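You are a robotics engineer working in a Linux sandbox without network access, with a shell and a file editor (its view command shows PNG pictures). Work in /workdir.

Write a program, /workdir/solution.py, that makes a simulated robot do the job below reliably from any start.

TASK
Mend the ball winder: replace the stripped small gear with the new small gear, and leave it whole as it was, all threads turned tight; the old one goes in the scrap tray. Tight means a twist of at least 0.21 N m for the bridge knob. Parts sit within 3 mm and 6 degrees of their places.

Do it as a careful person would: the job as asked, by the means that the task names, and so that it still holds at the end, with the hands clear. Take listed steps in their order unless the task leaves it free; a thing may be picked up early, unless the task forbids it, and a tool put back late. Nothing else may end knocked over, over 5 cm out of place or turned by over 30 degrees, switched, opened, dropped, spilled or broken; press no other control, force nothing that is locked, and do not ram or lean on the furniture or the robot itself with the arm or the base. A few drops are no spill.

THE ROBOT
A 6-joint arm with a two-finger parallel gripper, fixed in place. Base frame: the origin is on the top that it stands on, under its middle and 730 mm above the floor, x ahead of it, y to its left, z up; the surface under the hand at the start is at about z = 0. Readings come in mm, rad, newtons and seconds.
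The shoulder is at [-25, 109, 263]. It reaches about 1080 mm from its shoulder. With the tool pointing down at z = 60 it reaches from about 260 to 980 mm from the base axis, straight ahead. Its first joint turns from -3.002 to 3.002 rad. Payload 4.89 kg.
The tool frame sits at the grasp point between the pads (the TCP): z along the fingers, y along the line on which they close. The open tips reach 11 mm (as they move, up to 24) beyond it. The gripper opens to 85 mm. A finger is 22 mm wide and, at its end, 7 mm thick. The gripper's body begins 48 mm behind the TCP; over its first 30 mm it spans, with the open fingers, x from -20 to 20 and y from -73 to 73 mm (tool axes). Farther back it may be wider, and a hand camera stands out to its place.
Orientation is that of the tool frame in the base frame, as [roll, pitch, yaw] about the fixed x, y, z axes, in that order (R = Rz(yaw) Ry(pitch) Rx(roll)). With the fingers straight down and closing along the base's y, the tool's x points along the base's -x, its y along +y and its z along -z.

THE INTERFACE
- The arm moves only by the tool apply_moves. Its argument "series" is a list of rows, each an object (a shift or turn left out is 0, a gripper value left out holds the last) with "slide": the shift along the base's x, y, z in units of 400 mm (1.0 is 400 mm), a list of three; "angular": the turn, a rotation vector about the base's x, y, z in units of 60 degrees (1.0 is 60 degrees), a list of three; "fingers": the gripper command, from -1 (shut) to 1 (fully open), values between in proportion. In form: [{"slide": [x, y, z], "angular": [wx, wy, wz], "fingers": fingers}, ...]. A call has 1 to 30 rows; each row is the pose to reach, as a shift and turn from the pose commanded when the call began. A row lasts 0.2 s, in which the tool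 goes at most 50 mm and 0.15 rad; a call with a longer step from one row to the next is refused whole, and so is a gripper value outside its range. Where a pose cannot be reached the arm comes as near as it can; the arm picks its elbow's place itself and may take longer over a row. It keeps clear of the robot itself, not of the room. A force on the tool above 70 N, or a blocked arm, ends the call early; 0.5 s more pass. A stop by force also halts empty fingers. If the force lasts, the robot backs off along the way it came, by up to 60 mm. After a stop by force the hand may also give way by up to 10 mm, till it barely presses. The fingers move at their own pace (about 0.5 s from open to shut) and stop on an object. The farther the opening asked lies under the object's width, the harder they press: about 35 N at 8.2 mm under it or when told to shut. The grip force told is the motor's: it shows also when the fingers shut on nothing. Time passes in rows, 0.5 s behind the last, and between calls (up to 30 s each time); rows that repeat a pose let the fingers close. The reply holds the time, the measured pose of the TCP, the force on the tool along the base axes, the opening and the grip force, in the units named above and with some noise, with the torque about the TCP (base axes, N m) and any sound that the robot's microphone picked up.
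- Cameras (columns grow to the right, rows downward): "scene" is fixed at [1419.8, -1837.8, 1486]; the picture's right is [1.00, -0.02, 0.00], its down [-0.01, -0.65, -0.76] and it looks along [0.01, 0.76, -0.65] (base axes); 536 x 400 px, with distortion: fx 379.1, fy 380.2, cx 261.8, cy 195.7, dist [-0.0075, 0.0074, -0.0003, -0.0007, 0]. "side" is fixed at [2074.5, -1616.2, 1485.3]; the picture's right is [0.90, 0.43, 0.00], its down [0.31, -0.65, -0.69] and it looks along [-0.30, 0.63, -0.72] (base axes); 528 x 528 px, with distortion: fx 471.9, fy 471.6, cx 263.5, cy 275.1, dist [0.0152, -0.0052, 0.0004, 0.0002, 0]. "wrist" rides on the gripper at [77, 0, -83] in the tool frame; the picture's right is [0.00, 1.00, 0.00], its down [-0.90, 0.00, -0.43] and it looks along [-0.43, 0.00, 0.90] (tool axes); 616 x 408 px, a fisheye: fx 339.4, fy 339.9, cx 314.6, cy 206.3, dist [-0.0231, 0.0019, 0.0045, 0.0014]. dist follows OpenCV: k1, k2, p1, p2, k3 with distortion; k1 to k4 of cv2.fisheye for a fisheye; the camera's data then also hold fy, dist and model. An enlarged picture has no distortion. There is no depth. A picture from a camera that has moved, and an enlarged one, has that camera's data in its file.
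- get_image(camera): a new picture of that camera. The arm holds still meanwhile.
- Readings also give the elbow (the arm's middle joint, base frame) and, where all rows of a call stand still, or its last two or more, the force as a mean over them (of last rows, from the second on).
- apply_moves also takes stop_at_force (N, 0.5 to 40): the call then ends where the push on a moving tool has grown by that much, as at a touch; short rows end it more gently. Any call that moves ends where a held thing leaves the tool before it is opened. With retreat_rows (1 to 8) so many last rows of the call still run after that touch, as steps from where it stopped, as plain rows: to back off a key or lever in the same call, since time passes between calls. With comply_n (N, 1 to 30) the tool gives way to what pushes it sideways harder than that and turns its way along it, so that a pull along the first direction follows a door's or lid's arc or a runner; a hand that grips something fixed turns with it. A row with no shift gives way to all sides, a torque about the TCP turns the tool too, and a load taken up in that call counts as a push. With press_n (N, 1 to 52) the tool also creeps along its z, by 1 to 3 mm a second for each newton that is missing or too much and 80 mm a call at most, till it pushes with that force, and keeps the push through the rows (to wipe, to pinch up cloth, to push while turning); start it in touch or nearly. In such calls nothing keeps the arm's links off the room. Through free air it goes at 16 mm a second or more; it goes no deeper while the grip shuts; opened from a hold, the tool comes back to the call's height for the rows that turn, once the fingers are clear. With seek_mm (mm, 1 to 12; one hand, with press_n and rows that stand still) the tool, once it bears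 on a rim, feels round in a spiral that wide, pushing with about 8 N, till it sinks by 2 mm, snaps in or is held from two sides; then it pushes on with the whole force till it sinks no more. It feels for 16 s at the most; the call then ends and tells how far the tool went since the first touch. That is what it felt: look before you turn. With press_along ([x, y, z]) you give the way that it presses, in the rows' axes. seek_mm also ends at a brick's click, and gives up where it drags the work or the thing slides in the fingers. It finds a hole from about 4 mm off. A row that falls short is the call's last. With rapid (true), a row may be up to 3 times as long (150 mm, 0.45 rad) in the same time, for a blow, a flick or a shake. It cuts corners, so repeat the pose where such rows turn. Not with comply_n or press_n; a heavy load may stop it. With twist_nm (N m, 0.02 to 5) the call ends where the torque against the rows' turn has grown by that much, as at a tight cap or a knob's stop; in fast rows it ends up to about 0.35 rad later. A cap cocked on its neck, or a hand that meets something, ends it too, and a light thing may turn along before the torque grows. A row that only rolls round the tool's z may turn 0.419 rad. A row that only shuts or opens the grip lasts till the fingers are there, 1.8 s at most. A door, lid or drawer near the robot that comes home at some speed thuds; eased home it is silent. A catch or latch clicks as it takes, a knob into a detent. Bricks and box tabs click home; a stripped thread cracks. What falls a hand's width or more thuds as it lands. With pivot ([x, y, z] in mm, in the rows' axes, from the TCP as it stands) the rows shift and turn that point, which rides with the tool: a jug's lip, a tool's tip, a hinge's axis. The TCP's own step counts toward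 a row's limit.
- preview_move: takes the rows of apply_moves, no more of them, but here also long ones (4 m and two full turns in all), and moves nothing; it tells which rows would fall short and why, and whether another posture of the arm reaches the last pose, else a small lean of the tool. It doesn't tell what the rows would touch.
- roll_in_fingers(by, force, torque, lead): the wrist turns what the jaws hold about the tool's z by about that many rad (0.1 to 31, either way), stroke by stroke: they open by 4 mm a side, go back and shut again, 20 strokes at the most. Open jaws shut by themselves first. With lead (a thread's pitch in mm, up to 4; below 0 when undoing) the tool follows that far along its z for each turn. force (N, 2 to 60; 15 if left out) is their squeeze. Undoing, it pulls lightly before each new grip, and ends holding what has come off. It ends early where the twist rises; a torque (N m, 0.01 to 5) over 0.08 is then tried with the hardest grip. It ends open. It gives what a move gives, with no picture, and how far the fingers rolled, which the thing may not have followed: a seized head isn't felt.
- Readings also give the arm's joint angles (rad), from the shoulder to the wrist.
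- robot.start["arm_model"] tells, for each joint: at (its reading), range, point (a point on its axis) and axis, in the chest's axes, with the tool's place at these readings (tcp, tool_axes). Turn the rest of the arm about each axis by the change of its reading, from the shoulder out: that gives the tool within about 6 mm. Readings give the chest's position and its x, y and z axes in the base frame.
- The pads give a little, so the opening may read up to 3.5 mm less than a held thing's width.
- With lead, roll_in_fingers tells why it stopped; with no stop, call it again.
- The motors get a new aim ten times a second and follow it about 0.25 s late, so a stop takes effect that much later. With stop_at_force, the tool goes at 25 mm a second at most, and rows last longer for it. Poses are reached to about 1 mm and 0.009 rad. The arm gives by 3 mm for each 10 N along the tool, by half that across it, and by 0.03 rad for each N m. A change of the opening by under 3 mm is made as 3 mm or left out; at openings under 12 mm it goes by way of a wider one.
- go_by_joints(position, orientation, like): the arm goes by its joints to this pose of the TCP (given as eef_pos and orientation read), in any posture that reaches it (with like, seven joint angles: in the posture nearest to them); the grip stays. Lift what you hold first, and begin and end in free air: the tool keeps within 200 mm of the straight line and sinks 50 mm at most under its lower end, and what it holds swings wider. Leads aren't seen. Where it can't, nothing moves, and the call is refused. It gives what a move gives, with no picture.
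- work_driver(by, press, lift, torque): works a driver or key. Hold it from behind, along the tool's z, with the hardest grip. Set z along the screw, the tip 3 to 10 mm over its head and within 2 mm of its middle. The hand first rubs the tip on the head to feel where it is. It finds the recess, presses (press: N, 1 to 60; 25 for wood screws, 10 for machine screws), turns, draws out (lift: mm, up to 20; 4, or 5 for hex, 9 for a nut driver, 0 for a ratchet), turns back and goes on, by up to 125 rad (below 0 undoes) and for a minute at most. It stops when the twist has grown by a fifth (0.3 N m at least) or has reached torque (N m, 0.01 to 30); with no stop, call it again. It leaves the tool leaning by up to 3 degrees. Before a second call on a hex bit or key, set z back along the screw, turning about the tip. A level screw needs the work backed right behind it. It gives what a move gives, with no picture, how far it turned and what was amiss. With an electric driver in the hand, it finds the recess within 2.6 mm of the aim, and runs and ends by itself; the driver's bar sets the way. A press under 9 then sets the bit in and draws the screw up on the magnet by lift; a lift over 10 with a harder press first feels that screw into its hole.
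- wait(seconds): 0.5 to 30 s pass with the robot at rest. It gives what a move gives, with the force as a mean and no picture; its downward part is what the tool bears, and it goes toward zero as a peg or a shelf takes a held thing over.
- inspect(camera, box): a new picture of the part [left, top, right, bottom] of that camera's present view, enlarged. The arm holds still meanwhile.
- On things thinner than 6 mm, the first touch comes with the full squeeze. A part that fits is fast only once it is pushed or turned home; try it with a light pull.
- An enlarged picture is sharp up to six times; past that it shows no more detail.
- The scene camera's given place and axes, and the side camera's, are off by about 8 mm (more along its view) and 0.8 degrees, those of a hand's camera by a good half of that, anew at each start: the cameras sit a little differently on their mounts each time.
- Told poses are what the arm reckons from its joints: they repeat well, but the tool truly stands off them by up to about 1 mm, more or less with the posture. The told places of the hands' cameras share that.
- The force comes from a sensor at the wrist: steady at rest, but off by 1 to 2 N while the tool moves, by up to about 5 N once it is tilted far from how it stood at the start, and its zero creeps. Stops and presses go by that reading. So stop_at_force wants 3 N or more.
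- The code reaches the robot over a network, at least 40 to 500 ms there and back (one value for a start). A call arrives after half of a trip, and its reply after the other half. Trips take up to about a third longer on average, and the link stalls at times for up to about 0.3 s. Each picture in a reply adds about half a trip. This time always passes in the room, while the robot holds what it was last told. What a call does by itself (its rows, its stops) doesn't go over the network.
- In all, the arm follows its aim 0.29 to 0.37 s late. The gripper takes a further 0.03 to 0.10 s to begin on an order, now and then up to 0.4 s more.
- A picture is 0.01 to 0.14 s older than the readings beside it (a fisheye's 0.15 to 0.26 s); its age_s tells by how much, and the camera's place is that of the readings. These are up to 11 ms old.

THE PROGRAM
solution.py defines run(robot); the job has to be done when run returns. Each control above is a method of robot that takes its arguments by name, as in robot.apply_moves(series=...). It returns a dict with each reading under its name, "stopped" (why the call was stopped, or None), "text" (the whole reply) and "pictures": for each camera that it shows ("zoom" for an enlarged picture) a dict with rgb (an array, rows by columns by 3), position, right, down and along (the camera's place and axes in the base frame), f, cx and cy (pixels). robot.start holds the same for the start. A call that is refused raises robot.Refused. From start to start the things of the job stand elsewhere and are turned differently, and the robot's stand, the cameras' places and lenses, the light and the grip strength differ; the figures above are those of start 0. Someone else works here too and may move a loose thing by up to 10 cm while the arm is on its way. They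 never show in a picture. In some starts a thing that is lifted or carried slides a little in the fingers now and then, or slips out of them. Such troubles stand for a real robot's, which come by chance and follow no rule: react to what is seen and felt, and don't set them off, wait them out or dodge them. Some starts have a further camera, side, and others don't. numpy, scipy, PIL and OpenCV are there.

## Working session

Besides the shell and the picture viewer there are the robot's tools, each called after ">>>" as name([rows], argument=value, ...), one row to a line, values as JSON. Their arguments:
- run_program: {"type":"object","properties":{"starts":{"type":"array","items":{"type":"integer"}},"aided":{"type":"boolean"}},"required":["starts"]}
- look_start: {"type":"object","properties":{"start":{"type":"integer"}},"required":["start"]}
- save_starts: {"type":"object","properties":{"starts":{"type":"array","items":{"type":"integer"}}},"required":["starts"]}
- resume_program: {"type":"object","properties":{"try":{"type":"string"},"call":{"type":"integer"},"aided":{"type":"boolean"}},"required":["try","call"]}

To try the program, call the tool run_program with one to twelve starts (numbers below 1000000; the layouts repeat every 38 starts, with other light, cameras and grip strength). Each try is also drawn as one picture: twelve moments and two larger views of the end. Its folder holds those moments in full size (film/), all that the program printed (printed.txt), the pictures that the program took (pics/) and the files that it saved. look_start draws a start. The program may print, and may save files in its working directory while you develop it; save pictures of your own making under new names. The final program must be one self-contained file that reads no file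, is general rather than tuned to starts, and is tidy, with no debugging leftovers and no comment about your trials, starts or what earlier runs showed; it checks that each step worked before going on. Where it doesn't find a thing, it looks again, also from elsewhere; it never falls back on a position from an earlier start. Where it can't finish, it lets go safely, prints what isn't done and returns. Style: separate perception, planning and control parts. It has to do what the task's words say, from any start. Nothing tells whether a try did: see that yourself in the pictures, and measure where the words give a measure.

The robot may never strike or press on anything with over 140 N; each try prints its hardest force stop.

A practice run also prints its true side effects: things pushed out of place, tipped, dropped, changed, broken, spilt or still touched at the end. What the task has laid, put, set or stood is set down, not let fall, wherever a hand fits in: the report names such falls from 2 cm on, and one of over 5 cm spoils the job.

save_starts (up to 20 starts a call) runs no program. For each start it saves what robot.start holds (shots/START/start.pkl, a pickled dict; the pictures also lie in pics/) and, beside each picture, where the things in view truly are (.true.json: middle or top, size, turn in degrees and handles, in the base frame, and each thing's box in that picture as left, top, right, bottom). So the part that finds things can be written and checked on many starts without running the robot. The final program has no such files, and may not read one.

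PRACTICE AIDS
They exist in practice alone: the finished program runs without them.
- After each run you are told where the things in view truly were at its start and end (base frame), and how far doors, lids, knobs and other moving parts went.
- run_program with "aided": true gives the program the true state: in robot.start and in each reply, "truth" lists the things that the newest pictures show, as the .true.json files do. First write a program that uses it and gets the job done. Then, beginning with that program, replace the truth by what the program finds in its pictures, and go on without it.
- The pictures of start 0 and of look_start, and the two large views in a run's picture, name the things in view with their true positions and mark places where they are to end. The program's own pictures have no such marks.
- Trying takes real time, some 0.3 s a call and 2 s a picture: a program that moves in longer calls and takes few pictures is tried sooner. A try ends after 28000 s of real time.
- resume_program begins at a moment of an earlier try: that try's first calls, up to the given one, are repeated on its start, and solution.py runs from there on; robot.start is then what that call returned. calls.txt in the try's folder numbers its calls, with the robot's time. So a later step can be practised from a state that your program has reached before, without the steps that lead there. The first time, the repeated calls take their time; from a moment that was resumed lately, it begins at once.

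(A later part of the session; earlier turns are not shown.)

View /workdir/runs/021_start7/film.png

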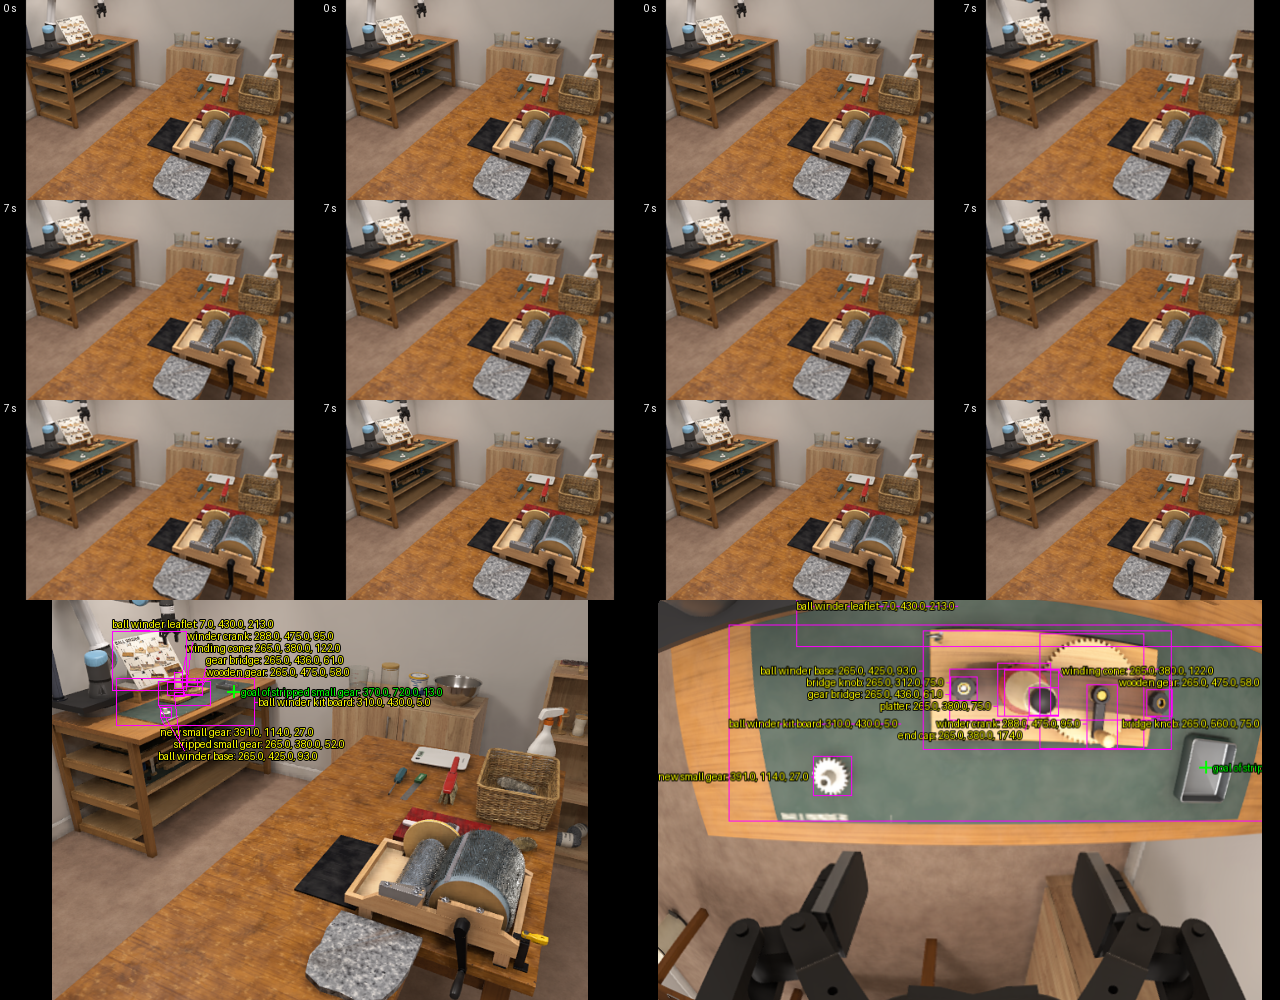

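```bash
cd /workdir && cat > dev/ik.py <<'EOF'
import numpy as np,pickle
from scipy.spatial.transform import Rotation as Rot
from scipy.optimize import least_squares
class K:
    def __init__(s,st):
        m=st['arm_model']; s.q0=np.array(m['at']); s.P=np.array(m['point']); s.A=np.array(m['axis']); s.t=np.array(m['tcp']); s.R=np.array(m['tool_axes']).T
        s.c=np.array(st['chest position'])
    def fk(s,q):
        R=np.eye(3); t=np.zeros(3); pts=[]
        for i in range(7):
            pts.append(R@s.P[i]+t+s.c)
            r=Rot.from_rotvec(s.A[i]*(q[i]-s.q0[i])).as_matrix()
            t=t+R@(s.P[i]-r@s.P[i]); R=R@r
        return R@s.t+t+s.c,R@s.R,np.array(pts)
    def ik(s,p,R,q=None):
        q=s.q0 if q is None else q
        def f(q):
            a,b,_=s.fk(q); return np.r_[a-p,300*Rot.from_matrix(b@R.T).as_rotvec(),q[2]]
        o=least_squares(f,q); return o.x,np.linalg.norm(o.fun)
DOWN=np.diag([-1.,1,-1])
if __name__=='__main__':
    np.set_printoptions(precision=2,suppress=True,linewidth=200)
    for n,p in [(1,(307.6,308,334)),(7,(309,315,361)),(5,(294,330,315)),(10,(244,330,315)),(1,(300,430,430)),(8,(380,230,220)),(8,(380,230,39)),(8,(265,362,130)),(7,(265,312,130)),(7,(265,380,270))]:
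        st=pickle.load(open(f'shots/{n}/start.pkl','rb')); k=K(st); q,e=k.ik(np.array(p,float),DOWN); print(n,p,q,round(e,2),k.fk(q)[2][3],k.fk(q)[2][1])
    for n in range(38):
        st=pickle.load(open(f'shots/{n}/start.pkl','rb')); print(n,st['eef_pos'],np.array(st['joint angles']),st['elbow'],st['chest position'])
EOF
python3 dev/ik.py; python3 - <<'EOF'
from PIL import Image
import glob
ims=[]
for n in (0,1,5,7,8,10):
    for c in ('scene','side'):
        f=f'/workdir/shots/{n}/pics/000_{c}.png'
        try: ims.append(Image.open(f))
        except: pass
W=Image.new('RGB',(540*4,530*3))
for i,im in enumerate(ims): W.paste(im,(540*(i%4),530*(i//4)))
W.save('/tmp/m.png')
EOF
```

```text
1 (307.6, 308, 334) [ 0.55 -0.26  0.    2.08  1.82  1.57  0.55] 0.0 [-35.67 -50.18 674.03] [-11.85 117.85 262.9 ]
7 (309, 315, 361) [ 0.56 -0.25  0.    2.01  1.75  1.57  0.56] 0.0 [-34.18 -50.91 674.29] [-13.6  116.84 262.9 ]
5 (294, 330, 315) [ 0.62 -0.22 -0.    2.1   1.88  1.57  0.62] 0.0 [-18.38 -46.95 678.08] [-19.89 112.51 262.9 ]
10 (244, 330, 315) [ 0.7  -0.29  0.    2.15  1.86  1.57  0.7 ] 0.0 [-37.7  -73.38 670.13] [-28.85 105.37 263.  ]
1 (300, 430, 430) [ 0.79 -0.04  0.    1.65  1.61  1.57  0.79] 0.0 [ 42.44  -7.7  687.56] [-37.65  97.55 262.9 ]
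8 (380, 230, 220) [ 0.28 -0.12  0.    2.3   2.18  1.57  0.28] 0.0 [  8.21  -7.35 684.89] [ 22.21 132.75 263.  ]
8 (380, 230, 39) [0.28 0.38 0.   2.47 2.85 1.57 0.28] 0.0 [211.51  50.28 656.93] [ 22.21 132.75 263.  ]
8 (265, 362, 130) [ 0.73  0.13 -0.    2.36  2.49  1.57  0.73] 0.0 [ 97.71  43.07 684.21] [-31.9  103.03 263.  ]
7 (265, 312, 130) [ 0.62  0.04 -0.    2.47  2.51  1.57  0.62] 0.0 [ 68.99  15.15 687.61] [-20.55 112.16 262.9 ]
7 (265, 380, 270) [ 0.76 -0.1  -0.    2.13  2.03  1.57  0.76] 0.0 [ 25.63 -22.93 685.97] [-35.23 100.02 262.9 ]
0 [400.5, 434.4, 351.2] [0.66 0.13 0.   1.68 1.81 1.57 0.67] [97.8, 38.9, 685.0] [0.1, 0.1, 263.1]
1 [-11.2, 519.3, 344.0] [1.45 0.07 0.   1.77 1.83 1.57 1.45] [56.1, 29.0, 687.0] [-0.0, -0.0, 262.9]
2 [-144.2, 359.8, 368.9] [ 1.76 -0.23  0.    1.97  1.74  1.57  1.76] [71.1, -94.1, 677.1] [-0.1, 0.1, 262.7]
3 [25.5, 559.7, 444.5] [1.39 0.13 0.   1.44 1.56 1.57 1.4 ] [62.8, 53.9, 685.1] [0.0, 0.0, 263.0]
4 [-87.1, 378.0, 396.9] [ 1.61 -0.26  0.    1.92  1.66  1.57  1.61] [56.9, -108.0, 673.9] [-0.1, -0.2, 262.9]
5 [-66.7, 556.5, 412.0] [1.56 0.15 0.   1.49 1.65 1.57 1.56] [54.0, 64.0, 683.0] [-0.1, -0.1, 262.9]
6 [-86.8, 466.3, 405.9] [ 1.6  -0.05  0.    1.72  1.67  1.57  1.6 ] [54.0, -20.1, 688.0] [-0.1, 0.1, 263.0]
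7 [403.7, 494.8, 387.1] [0.74 0.23 0.   1.46 1.69 1.57 0.74] [128.1, 71.0, 676.9] [-0.1, -0.0, 262.9]
8 [298.7, 363.4, 397.5] [ 0.68 -0.18  0.    1.86  1.68  1.57  0.68] [-3.8, -41.9, 681.0] [-0.1, 0.0, 263.0]
9 [274.4, 411.9, 415.5] [ 0.8  -0.11  0.    1.75  1.64  1.57  0.8 ] [23.0, -28.1, 685.9] [-0.2, 0.1, 263.0]
10 [385.4, 274.4, 390.9] [ 0.38 -0.2   0.    1.89  1.69  1.57  0.38] [-22.0, -25.0, 679.0] [0.1, -0.2, 263.0]
11 [310.5, 389.3, 375.1] [ 0.7  -0.1   0.    1.85  1.75  1.57  0.7 ] [22.9, -22.2, 686.0] [0.1, 0.1, 262.9]
12 [148.1, 494.8, 340.7] [1.13 0.02 0.   1.83 1.84 1.57 1.13] [56.9, 9.1, 687.9] [-0.1, -0.2, 263.0]
13 [366.3, 359.0, 341.8] [ 0.58 -0.06  0.    1.9   1.84  1.57  0.58] [33.9, -8.1, 687.1] [0.1, -0.1, 263.1]
14 [223.8, 449.9, 414.3] [ 0.94 -0.07  0.    1.72  1.65  1.57  0.94] [36.0, -21.1, 686.8] [-0.0, 0.0, 262.9]
15 [156.7, 578.9, 401.1] [1.18 0.19 0.   1.47 1.67 1.57 1.18] [85.1, 78.0, 680.3] [0.1, 0.2, 263.0]
16 [394.2, 241.5, 415.0] [ 0.29 -0.24  0.    1.86  1.62  1.57  0.29] [-39.1, -22.7, 676.1] [0.1, 0.2, 263.0]
17 [89.4, 474.9, 418.3] [ 1.22 -0.08  0.    1.72  1.64  1.57  1.22] [42.0, -30.0, 687.1] [-0.1, -0.1, 262.8]
18 [-0.9, 468.7, 444.4] [ 1.41 -0.09  0.    1.66  1.57  1.57  1.41] [46.9, -37.0, 686.0] [-0.1, -0.1, 263.0]
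19 [370.1, 489.2, 353.7] [0.77 0.19 0.   1.6  1.79 1.57 0.77] [113.2, 61.0, 679.9] [0.2, 0.2, 263.1]
20 [391.4, 383.8, 342.5] [0.59 0.02 0.   1.81 1.84 1.57 0.59] [65.2, 12.1, 687.9] [0.2, -0.1, 262.9]
21 [382.9, 486.0, 360.0] [0.75 0.2  0.   1.57 1.77 1.57 0.75] [116.1, 61.8, 680.0] [-0.1, -0.0, 263.0]
22 [239.4, 560.6, 415.2] [1.03 0.19 0.   1.44 1.63 1.57 1.03] [96.1, 74.2, 680.1] [-0.0, -0.0, 263.0]
23 [113.8, 628.4, 364.6] [1.27 0.31 0.   1.42 1.73 1.57 1.27] [91.0, 125.9, 668.0] [0.0, -0.1, 262.9]
24 [-26.8, 559.3, 390.3] [1.49 0.15 0.   1.55 1.7  1.57 1.49] [58.0, 62.0, 683.9] [-0.0, 0.1, 262.9]
25 [400.2, 456.1, 391.2] [0.69 0.15 0.   1.55 1.7  1.57 0.69] [105.0, 46.2, 682.9] [0.0, 0.1, 262.9]
26 [-41.2, 612.7, 375.8] [1.52 0.28 0.   1.43 1.71 1.57 1.52] [59.2, 117.8, 670.9] [0.0, -0.0, 263.0]
27 [333.4, 451.4, 378.4] [0.77 0.06 0.   1.69 1.74 1.57 0.77] [72.0, 22.0, 686.9] [-0.0, 0.1, 263.0]
28 [-86.2, 554.0, 399.5] [1.59 0.16 0.   1.52 1.68 1.57 1.59] [52.0, 66.8, 683.1] [0.0, 0.1, 262.9]
29 [397.3, 395.6, 430.8] [0.6  0.03 0.   1.58 1.61 1.57 0.6 ] [65.0, 12.1, 688.2] [-0.2, 0.1, 262.9]
30 [65.3, 481.5, 412.8] [ 1.28 -0.07  0.    1.72  1.66  1.57  1.28] [45.0, -25.0, 687.0] [-0.0, 0.0, 263.1]
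31 [134.9, 575.1, 361.2] [1.21 0.19 0.   1.58 1.77 1.57 1.21] [82.3, 76.9, 681.1] [-0.1, -0.1, 263.1]
32 [5.0, 560.7, 420.7] [1.43 0.13 0.   1.49 1.62 1.57 1.43] [60.7, 55.9, 684.1] [0.1, -0.0, 263.0]
33 [355.2, 445.9, 409.1] [0.73 0.07 0.   1.6  1.66 1.57 0.73] [76.0, 24.1, 687.0] [-0.0, -0.1, 263.1]
34 [619.9, 182.7, 371.4] [0.09 0.21 0.   1.53 1.74 1.57 0.08] [146.0, 14.1, 679.0] [-0.7, 0.1, 263.1]
35 [426.8, 434.7, 382.9] [0.63 0.15 0.   1.57 1.72 1.57 0.63] [109.0, 44.2, 683.1] [-0.0, -0.1, 263.0]
36 [-22.2, 643.4, 351.0] [1.49 0.36 0.   1.39 1.75 1.57 1.49] [65.1, 149.0, 661.0] [-0.2, -0.1, 262.9]
37 [161.4, 534.0, 409.5] [1.13 0.09 0.   1.57 1.66 1.57 1.13] [69.0, 36.0, 686.1] [-0.0, 0.0, 263.0]
```

View /tmp/m.png

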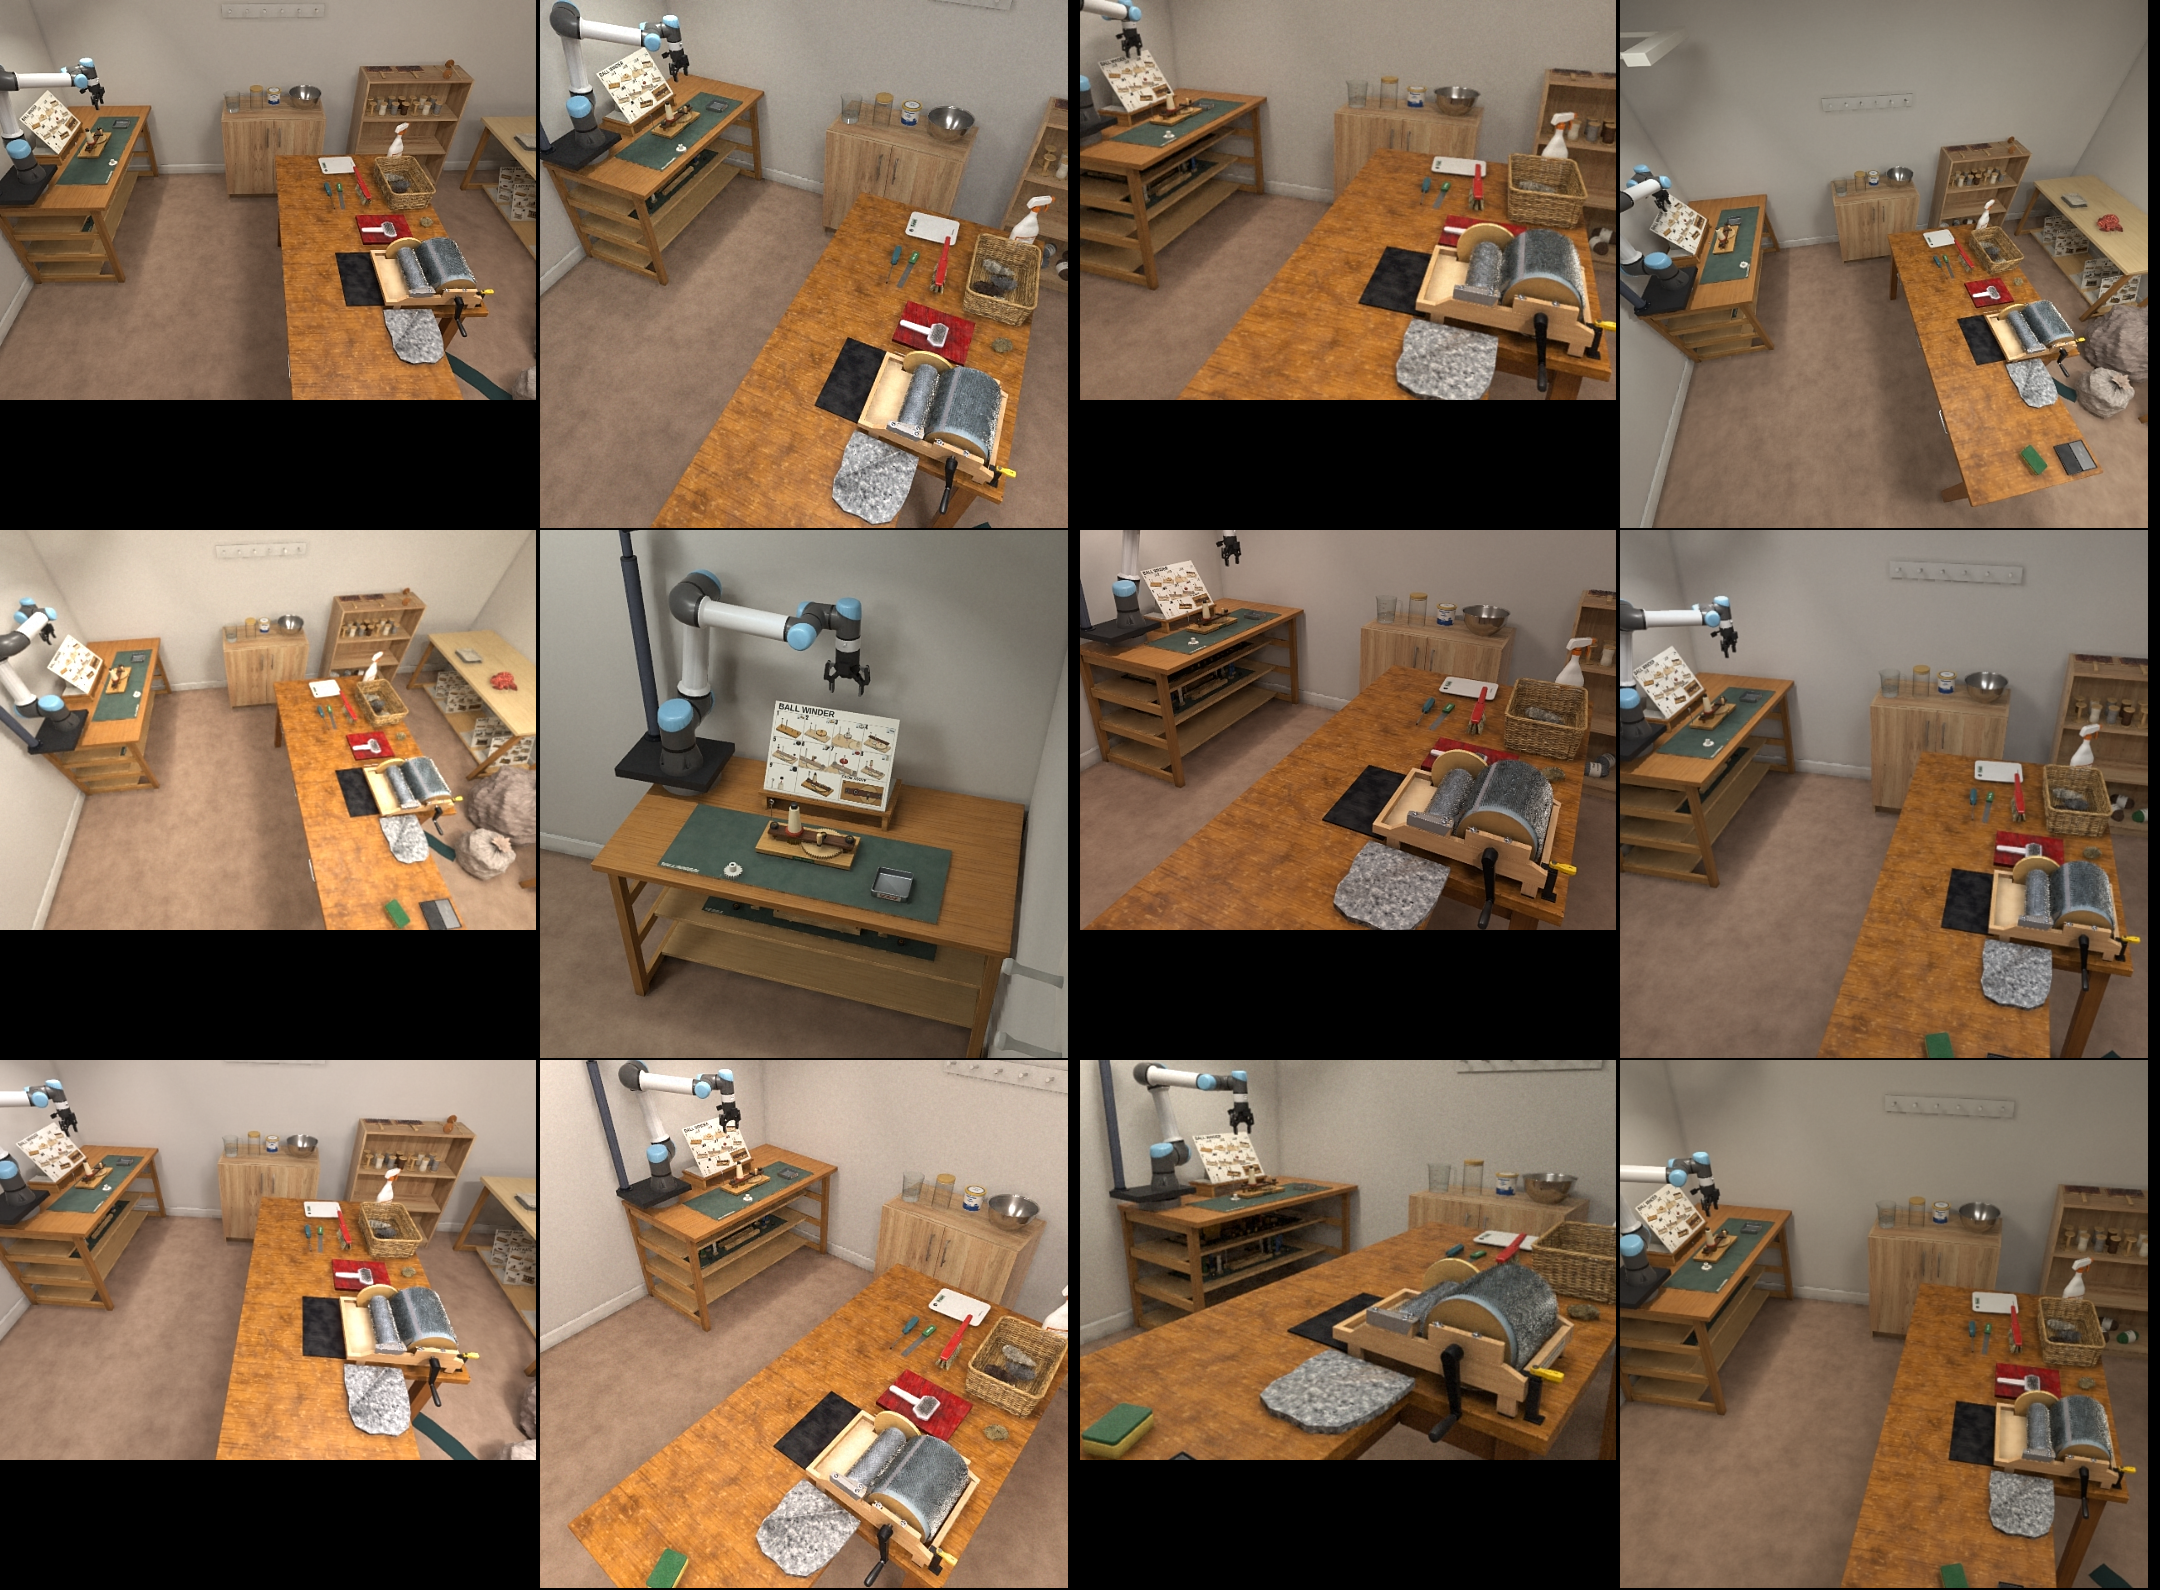

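```bash
mkdir -p /workdir/src && cd /workdir && cat > src/a_geometry.py <<'EOF'
"""Mend the ball winder: swap its stripped small gear for the new one.

The file has five parts: geometry, the shapes of the things, perception, planning and control.
Lengths are in mm and forces in N. A pose is a 4 x 4 matrix in the robot's base frame.
"""
from dataclasses import dataclass
from functools import lru_cache

import cv2
import numpy as np
from scipy.spatial import ConvexHull
from scipy.spatial.transform import Rotation

# ======================================================================================
# Geometry
# ======================================================================================

UP = np.array([0.0, 0.0, 1.0])


def shift(x=0.0, y=0.0, z=0.0):
    pose = np.eye(4)
    pose[:3, 3] = x, y, z
    return pose


def twist(rotvec):
    pose = np.eye(4)
    pose[:3, :3] = Rotation.from_rotvec(rotvec).as_matrix()
    return pose


def turn(axis, degrees):
    return twist(np.radians(degrees) * np.eye(3)["xyz".index(axis)])


def nudge(step):
    """The pose of a shift and a rotation vector, given as six numbers."""
    return shift(*step[:3]) @ twist(step[3:])


def inverse(pose):
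    return np.linalg.inv(pose)


def apply(pose, points):
    return np.asarray(points, float) @ pose[:3, :3].T + pose[:3, 3]


def origin(pose):
    return pose[:3, 3].copy()


def raised(pose, height):
    return shift(z=height) @ pose


def heading(pose):
    """The direction of a pose's x axis seen from above, in degrees."""
    return np.degrees(np.arctan2(pose[1, 0], pose[0, 0]))


def lean(pose):
    """The angle between a pose's z axis and the vertical, in degrees."""
    return np.degrees(np.arccos(np.clip(pose[2, 2], -1, 1)))


def wrapped(degrees, period=360.0):
    return (degrees + period / 2) % period - period / 2


def between(start, end):
    """The shift and the rotation vector, in base axes, that lead from one pose to another."""
    return origin(end) - origin(start), Rotation.from_matrix(end[:3, :3] @ start[:3, :3].T).as_rotvec()


def moved(pose, slide, rotvec=(0, 0, 0)):
    """A pose shifted, and turned about its own origin, in base axes."""
    return shift(*(origin(pose) + slide)) @ twist(rotvec) @ shift(*-origin(pose)) @ pose


def blend(start, end, share):
    slide, rotvec = between(start, end)
    return moved(start, share * slide, share * rotvec)


def apart(first, second):
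    """The level distance between two poses."""
    return np.linalg.norm(first[:2, 3] - second[:2, 3])


def circle(radius, z, at=(0, 0), count=48):
    angle = np.linspace(0, 2 * np.pi, count, endpoint=False)
    return np.c_[at[0] + radius * np.cos(angle), at[1] + radius * np.sin(angle), np.full(count, float(z))]


class Piece:
    """A convex solid. Its outline is used for fitting unless it is only a rough bound."""

    def __init__(self, points, rough=False):
        hull = ConvexHull(points)
        self.points = hull.points[hull.vertices]
        self.planes = np.unique(hull.equations.round(3), axis=0)
        self.rough = rough

    def hides(self, points, eye, grown):
        """Which of the sight lines from the points to the eye pass through the solid."""
        start = points @ self.planes[:, :3].T + self.planes[:, 3] - grown
        slope = (eye - points) @ self.planes[:, :3].T + 1e-9
        crossing = -start / slope
        enters = np.where(slope < 0, crossing, 0).max(axis=1, initial=0)
        leaves = np.where(slope > 0, crossing, 1).min(axis=1, initial=1)
        return enters < leaves

    def skin(self, spacing=5.0):
        """Points all over the surface."""
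        low, high = self.points.min(axis=0), self.points.max(axis=0)
        axes = [np.linspace(a, b, int((b - a) / spacing) + 2) for a, b in zip(low, high)]
        grid = np.stack(np.meshgrid(*axes), axis=-1).reshape(-1, 3)
        depth = (grid @ self.planes[:, :3].T + self.planes[:, 3]).max(axis=1)
        return np.vstack([self.points, grid[(depth < 0.5) & (depth > -spacing)]])


def lathe(profile, at=(0, 0), rough=False):
    """An upright solid of revolution from (radius, height) pairs."""
    return Piece(np.vstack([circle(radius, z, at, 16 if rough else 48) for radius, z in profile]), rough)


def block(xs, ys, zs, bevel=0.0, rough=False):
    corners = np.array([(x, y, z) for x in xs for y in ys for z in zs], float)
    inward = bevel * np.sign(corners.mean(axis=0) - corners)
    return Piece(np.vstack([corners + inward * (1 - axis) for axis in np.eye(3)]), rough)


@dataclass(frozen=True, eq=False)
class Shape:
    """Convex pieces, and marks: closed lines on their surface that show as edges."""
    pieces: tuple
    marks: tuple = ()

    @property
    def points(self):
        return np.vstack([piece.points for piece in self.pieces])


EOF
cat > src/b_shapes.py <<'EOF'
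# ======================================================================================
# The things. Each stands on its own z = 0, round ones about their z axis.
# The winder's x runs from the tall shaft to the wooden gear, its y away from the front.
# ======================================================================================

MAT_THICKNESS = 9.0
TEETH = 22
SPINDLE_X, LEFT_STUD_X, RIGHT_STUD_X = 95.0, -68.0, 180.0

BASE = Shape((
    block((-110, 200), (-72, 72), (0, 25), bevel=1.0),
    lathe([(68, 25), (68, 37)], (SPINDLE_X, 0), rough=True),
    lathe([(11, 37), (11, 61)], (SPINDLE_X, 0), rough=True),
    lathe([(6, 61), (6, 72)], (SPINDLE_X, 0), rough=True),
    lathe([(5, 25), (5, 156), (3.5, 167)], rough=True),
    lathe([(8, 25), (8, 47), (4, 69)], (LEFT_STUD_X, 0), rough=True),
    lathe([(8, 25), (8, 47), (4, 69)], (RIGHT_STUD_X, 0), rough=True),
    lathe([(3, 25), (3, 105)], (-97.5, 58), rough=True),
    lathe([(12, 105), (12, 128)], (-97.5, 58), rough=True),
))
BRIDGE = Shape((block((-84, 196), (-22, 22), (0, 10), bevel=1.0),))
CAP = Shape((lathe([(11, 0), (11, 13), (6, 16)]),))
CONE = Shape((lathe([(22, 0), (16, 82.5), (14.5, 84)]),))
PLATTER = Shape((lathe([(28, 0), (29, 1), (29, 9), (28, 10)]),))
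KNOB = Shape((lathe([(13.5, 0), (13.5, 18)]),))
CRANK = Shape((lathe([(11, 0), (11, 12)]), block((-7, 7), (-50, -8), (3, 10)), lathe([(7, 10), (7, 49)], (0, -45))))
GEAR = Shape((lathe([(22, 0), (22, 12)], rough=True), lathe([(11, 12), (11, 36)])))


def fingertip(opening):
    """How far the fingertips stand beyond the TCP."""
    return np.sqrt(57.5 ** 2 - (opening / 2 - 5.7) ** 2) - 33


@lru_cache(maxsize=None)
def hand(opening):
    """The gripper, its camera and the wrist in the tool frame."""
    tip, gap = fingertip(opening), opening / 2
    knuckle = 62 + 0.13 * opening
    pieces = [
        block((-20, 20), (-38, 38), (-103, -48), rough=True),
        lathe([(38, -103), (38, -150), (48, -190), (48, -290)], rough=True),
        block((-53, -31), (-15, 15), (-121, -84), rough=True),
        Piece([(x, y, z) for x, z in ((75, -116), (97, -105), (86, -84), (65, -94), (35, -125), (35, -100))
               for y in (-14, 14)], rough=True),
    ]
    for side in (-1, 1):
        finger = [(gap, tip), (gap + 7, tip), (gap + 14, tip - 18), (gap + 16, tip - 45), (gap, tip - 45)]
        links = [(gap + 2, tip - 42), (gap + 23, tip - 42), (knuckle, -66), (knuckle, -80), (10, -80), (10, -55)]
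        pieces.append(Piece([(x, side * y, z) for y, z in finger for x in (-11.5, 11.5)], rough=True))
        pieces.append(Piece([(x, side * y, z) for y, z in links for x in (-18, 18)], rough=True))
    return Shape(tuple(pieces))


EOF
cat > src/c_perception.py <<'EOF'
# ======================================================================================
# Perception
# ======================================================================================

class View:
    """A picture of the wrist camera. `mount` corrects the camera's told pose."""

    def __init__(self, picture, tool, opening, mount):
        self.rgb = np.asarray(picture["rgb"], np.uint8)
        left, _, right = np.linalg.svd(np.c_[picture["right"], picture["down"], picture["along"]])
        self.told = shift(*picture["position"])
        self.told[:3, :3] = left @ right
        self.focal = np.array([picture["f"], picture.get("fy", picture["f"])])
        self.centre = np.array([picture["cx"], picture["cy"]])
        self.fisheye = picture["dist"] if picture.get("model") == "fisheye" else None
        self.tool, self.opening, self.mount = tool, opening, mount
        smooth = cv2.GaussianBlur(self.rgb.astype(np.float32), (0, 0), 0.9 if self.fisheye else 1.5)
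        self.lab = cv2.cvtColor(smooth / 255, cv2.COLOR_RGB2Lab) * np.float32([1, 1.3, 1])
        self.logs = np.log(cv2.GaussianBlur(smooth, (0, 0), 1.0) + 4)

    @property
    def camera(self):
        return self.told @ self.mount

    def project(self, points, camera=None):
        local = apply(inverse(self.camera if camera is None else camera), points)
        if not self.fisheye:
            return self.centre + self.focal * local[:, :2] / np.maximum(local[:, 2:], 1e-3)
        radius = np.linalg.norm(local[:, :2], axis=1) + 1e-9
        angle = np.arctan2(radius, local[:, 2])
        bent = angle * np.polyval([*self.fisheye[::-1], 1], angle ** 2)
        return self.centre + self.focal * local[:, :2] * (bent / radius)[:, None]

    def contains(self, pixels, border=3):
        return ((pixels > border) & (pixels < np.array(self.rgb.shape[1::-1]) - 1 - border)).all(axis=1)

    def visible(self, points, others=()):
        """Which points are hidden neither by the hand nor by the other (shape, pose) pairs."""
        shown = self.contains(self.project(points))
        blockers = [(hand(round(self.opening)), self.tool, 1.0)] + [(*other, -0.4) for other in others]
        for shape, pose, grown in blockers:
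            local, eye = apply(inverse(pose), points), apply(inverse(pose), origin(self.camera))
            for piece in shape.pieces:
                if (piece.planes[:, :3] @ eye + piece.planes[:, 3]).max() > 15:
                    shown[shown] = ~piece.hides(local[shown], eye, grown)
        return shown


def sample(image, pixels):
    pixels = np.float32(pixels)
    return cv2.remap(image, pixels[..., 0], pixels[..., 1], cv2.INTER_LINEAR, borderMode=cv2.BORDER_REPLICATE)


def outline(piece, pose, eye):
    """The closed line on a piece that bounds it as seen from above, in the piece's frame."""
    points = apply(pose, piece.points) - eye
    flat = points[:, :2] / np.maximum(-points[:, 2:], 1.0)
    return piece.points[cv2.convexHull(np.float32(flat * 1000), returnPoints=False).ravel()]


def edge_points(view, shape, pose, others):
    """Evenly spaced visible points on a shape's edges and the edges' directions, in its frame."""
    eye = origin(view.camera)
    spacing = 5 * np.linalg.norm(origin(pose) - eye) / view.focal[0]
    points, directions = [], []
    for line in [outline(piece, pose, eye) for piece in shape.pieces if not piece.rough] + list(shape.marks):
        legs = np.roll(line, -1, axis=0) - line
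        lengths = np.linalg.norm(legs, axis=1)
        ends = np.cumsum(lengths)
        stations = np.arange(spacing / 2, ends[-1], spacing)
        leg = np.searchsorted(ends, stations)
        directions.append(legs[leg] / lengths[leg, None])
        points.append(line[leg] + directions[-1] * (stations - ends[leg] + lengths[leg])[:, None])
    points, directions = np.vstack(points), np.vstack(directions)
    shown = view.visible(apply(pose, points), [(shape, pose), *others])
    return points[shown], directions[shown]


@dataclass
class Edges:
    """Points of a shape, each with the nearby edge of a picture that it should lie on."""
    view: View
    points: np.ndarray
    normals: np.ndarray
    targets: np.ndarray
    noise: np.ndarray
    strength: np.ndarray

    def misses(self, pose, camera):
        """The distances to the edges, in units of the noise to be expected."""
        pixels = self.view.project(apply(pose, self.points), camera)
        return ((pixels - self.targets) * self.normals).sum(axis=1) / self.noise


def match_edges(view, shape, pose, others, reach):
    """Search across a shape's projected edges, `reach` mm to either side, for the picture's edges."""
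    points, directions = edge_points(view, shape, pose, others)
    if len(points) < 8:
        return None
    pixels = view.project(apply(pose, points))
    along = view.project(apply(pose, points + 0.1 * directions)) - pixels
    along /= np.linalg.norm(along, axis=1, keepdims=True) + 1e-9
    normals = np.c_[along[:, 1], -along[:, 0]]
    scale = view.focal[0] / np.linalg.norm(apply(pose, points) - origin(view.camera), axis=1)
    span = np.maximum(reach * scale, 2.5)
    offsets = np.arange(-np.ceil(span.max()) - 2, np.ceil(span.max()) + 2.1, 0.5)
    across = pixels[:, None] + offsets[:, None] * normals[:, None]
    profile = sum(sample(view.lab, across + side * along[:, None]) for side in (-1.5, 0, 1.5)) / 3
    steep = np.linalg.norm(profile[:, 4:] - profile[:, :-4], axis=2) / 2
    offsets, rows = offsets[2:-2], np.arange(len(points))
    crest = (steep > np.roll(steep, 1, axis=1)) & (steep >= np.roll(steep, -1, axis=1))
    crest[:, [0, -1]] = False
    merit = crest * np.sqrt(steep) * np.exp(-(offsets / span[:, None]) ** 2)
    best = np.clip(merit.argmax(axis=1), 1, len(offsets) - 2)
    before, peak, after = (steep[rows, best + k] for k in (-1, 0, 1))
    found = offsets[best] + np.clip(0.25 * (after - before) / np.maximum(2 * peak - before - after, 1e-6), -0.5, 0.5)
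    strength = np.clip((peak - 0.6) / 1.5, 0, 1) * crest[rows, best]
    return Edges(view, points, normals, pixels + found[:, None] * normals, np.hypot(0.35, 0.15 * scale), strength)


@dataclass
class Fit:
    pose: np.ndarray
    support: float
    mount: np.ndarray


def fit_edges(views, shapes, pose, freedom, reaches, others=(), pivot=None, mount_freedom=(0,) * 6):
    """Move a group of shapes until its edges lie on those of the pictures.

    `shapes` holds (shape, pose in the group) pairs. `freedom` tells how far the group may be off,
    in mm and degrees along and about the axes of `pivot`; `mount_freedom` the same for the camera.
    `support` in the result is the share of visible edge points that the pictures confirm.
    """
    spread = np.r_[freedom, mount_freedom] * np.tile(np.repeat([1, np.pi / 180], 3), 2)
    free = np.flatnonzero(spread)
    pivot = pose if pivot is None else pivot
    relative, first_mount = inverse(pivot) @ pose, views[0].mount

    def unpack(values):
        step = np.zeros(12)
        step[free] = values * spread[free]
        return pivot @ nudge(step[:6]) @ relative, first_mount @ nudge(step[6:])

    def misses(values):
        group, mount = unpack(values)
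        return np.concatenate([edges.misses(group @ place, edges.view.told @ mount) for edges, place in matches])

    values, support = np.zeros(len(free)), 0.0
    for reach in reaches:
        group, mount = unpack(values)
        placed = [(shape, group @ place) for shape, place in shapes]
        matches = []
        for view in views:
            view.mount = mount
            for index, (shape, place) in enumerate(shapes):
                edges = match_edges(view, shape, group @ place, [*others, *placed[:index], *placed[index + 1:]], reach)
                matches += [(edges, place)] if edges else []
        if not matches:
            return Fit(pose, 0.0, first_mount)
        strength = np.concatenate([edges.strength for edges, _ in matches])
        slopes = np.stack([misses(values + step) - misses(values) for step in 1e-3 * np.eye(len(free))], axis=1) / 1e-3
        for width in np.geomspace(max(3 * reach, 1.5), max(0.6 * reach, 1.0), 6):
            errors = misses(values)
            weighted = slopes.T * (0.1 * strength / (1 + (errors / width) ** 2) ** 2)
            values = values - np.linalg.solve(weighted @ slopes + np.eye(len(free)), weighted @ errors + values)
        support = np.mean((np.abs(misses(values)) < 2.5) * strength)
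    return Fit(unpack(values)[0], support, unpack(values)[1])


EOF
cat > dev/lib.py <<'EOF'
import glob,pickle,sys,time
_src=''.join(open(f).read() for f in sorted(glob.glob('/workdir/src/[a-y]_*.py')))
open('/tmp/_all.py','w').write(_src)
exec(compile(_src,'/tmp/_all.py','exec'))
np.set_printoptions(precision=2,suppress=True,linewidth=200)
def load(f,mount=np.eye(4)):
    d=pickle.load(open(f,'rb')); T=shift(*d['eef']); T[:3,:3]=d['R']
    v=View(d,T,d['width'],mount); v.truth=d.get('truth'); v.name=f; v.extra=d; return v
def six(T): return np.r_[T[:3,3],np.degrees(Rotation.from_matrix(T[:3,:3]).as_rotvec())]
def overlay(v,items,k=2,handlines=False,others=()):
    im=cv2.resize(v.rgb,None,fx=k,fy=k,interpolation=cv2.INTER_CUBIC)
    for i,(s,p) in enumerate(items):
        pts,_=edge_points(v,s,p,[*items[:i],*items[i+1:],*others])
        for q in v.project(apply(p,pts)): cv2.circle(im,tuple(np.int32(((q+.5)*k-.5)*16)),12,(0,255,255),-1,cv2.LINE_AA,4)
    if handlines:
        for pc in hand(round(v.opening)).pieces[4:]:
            h=ConvexHull(pc.points)
            for t in h.simplices:
                for a,b in ((0,1),(1,2),(0,2)):
                    L=np.linspace(pc.points[t[a]],pc.points[t[b]],10); cv2.polylines(im,[np.int32(v.project(apply(v.tool,L))*k)],False,(255,0,255),1)
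    return im
def save(ims,cols=2,out='/tmp/m.png'):
    h=max(i.shape[0] for i in ims); w=max(i.shape[1] for i in ims); rows=(len(ims)+cols-1)//cols
    M=np.zeros((h*rows,w*cols,3),np.uint8)
    for n,i in enumerate(ims): M[n//cols*h:n//cols*h+i.shape[0],n%cols*w:n%cols*w+i.shape[1]]=i
    cv2.imwrite(out,M[:,:,::-1])
def true(v,name): return [t for t in v.truth or [] if t['name']==name]
EOF
cat > dev/t1.py <<'EOF'
exec(open('/workdir/dev/lib.py').read())
for n in (5,6,10):
    vs=[load(f) for f in sorted(glob.glob(f'/workdir/runs/021_start{n}/v_*cal*.pkl'))]
    c=true(vs[0],'platter')[0]['centre']; W=shift(c[0],c[1],9)@turn('z',90)
    parts=[(BASE,np.eye(4)),(BRIDGE,shift(z=47)),(PLATTER,shift(z=61)),(CONE,shift(z=71)),(CAP,shift(z=157)),(KNOB,shift(-68,0,57)),(KNOB,shift(180,0,57)),(CRANK,shift(95,0,61))]
    t=time.time(); r=fit_edges(vs,parts,W,(10,10,3,0,0,3),(10,6,3,1.5,1.5),mount_freedom=(5,5,5,.7,.7,.7))
    print(n,six(inverse(W)@r.pose),six(r.mount),r.support,time.time()-t)
    for v in vs:
        q=fit_edges([v],parts,r.pose,(10,10,0,0,0,3),(2,1.5)); print('   ',six(inverse(W)@q.pose),round(q.support,2))
    if n==5: save([overlay(v,[(s,r.pose@p) for s,p in parts],handlines=True) for v in vs[2:]])
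EOF
python3 dev/t1.py
```

```text
Traceback (most recent call last):
  File "/workdir/dev/t1.py", line 3, in <module>
    vs=[load(f) for f in sorted(glob.glob(f'/workdir/runs/021_start{n}/v_*cal*.pkl'))]
        ~~~~^^^
  File "<string>", line 8, in load
  File "/tmp/_all.py", line 216, in __init__
    smooth = cv2.GaussianBlur(self.rgb.astype(np.float32), (0, 0), 0.9 if self.fisheye else 1.5)
                                                                          ^^^^^^^^^^^^
ValueError: The truth value of an array with more than one element is ambiguous. Use a.any() or a.all()
```

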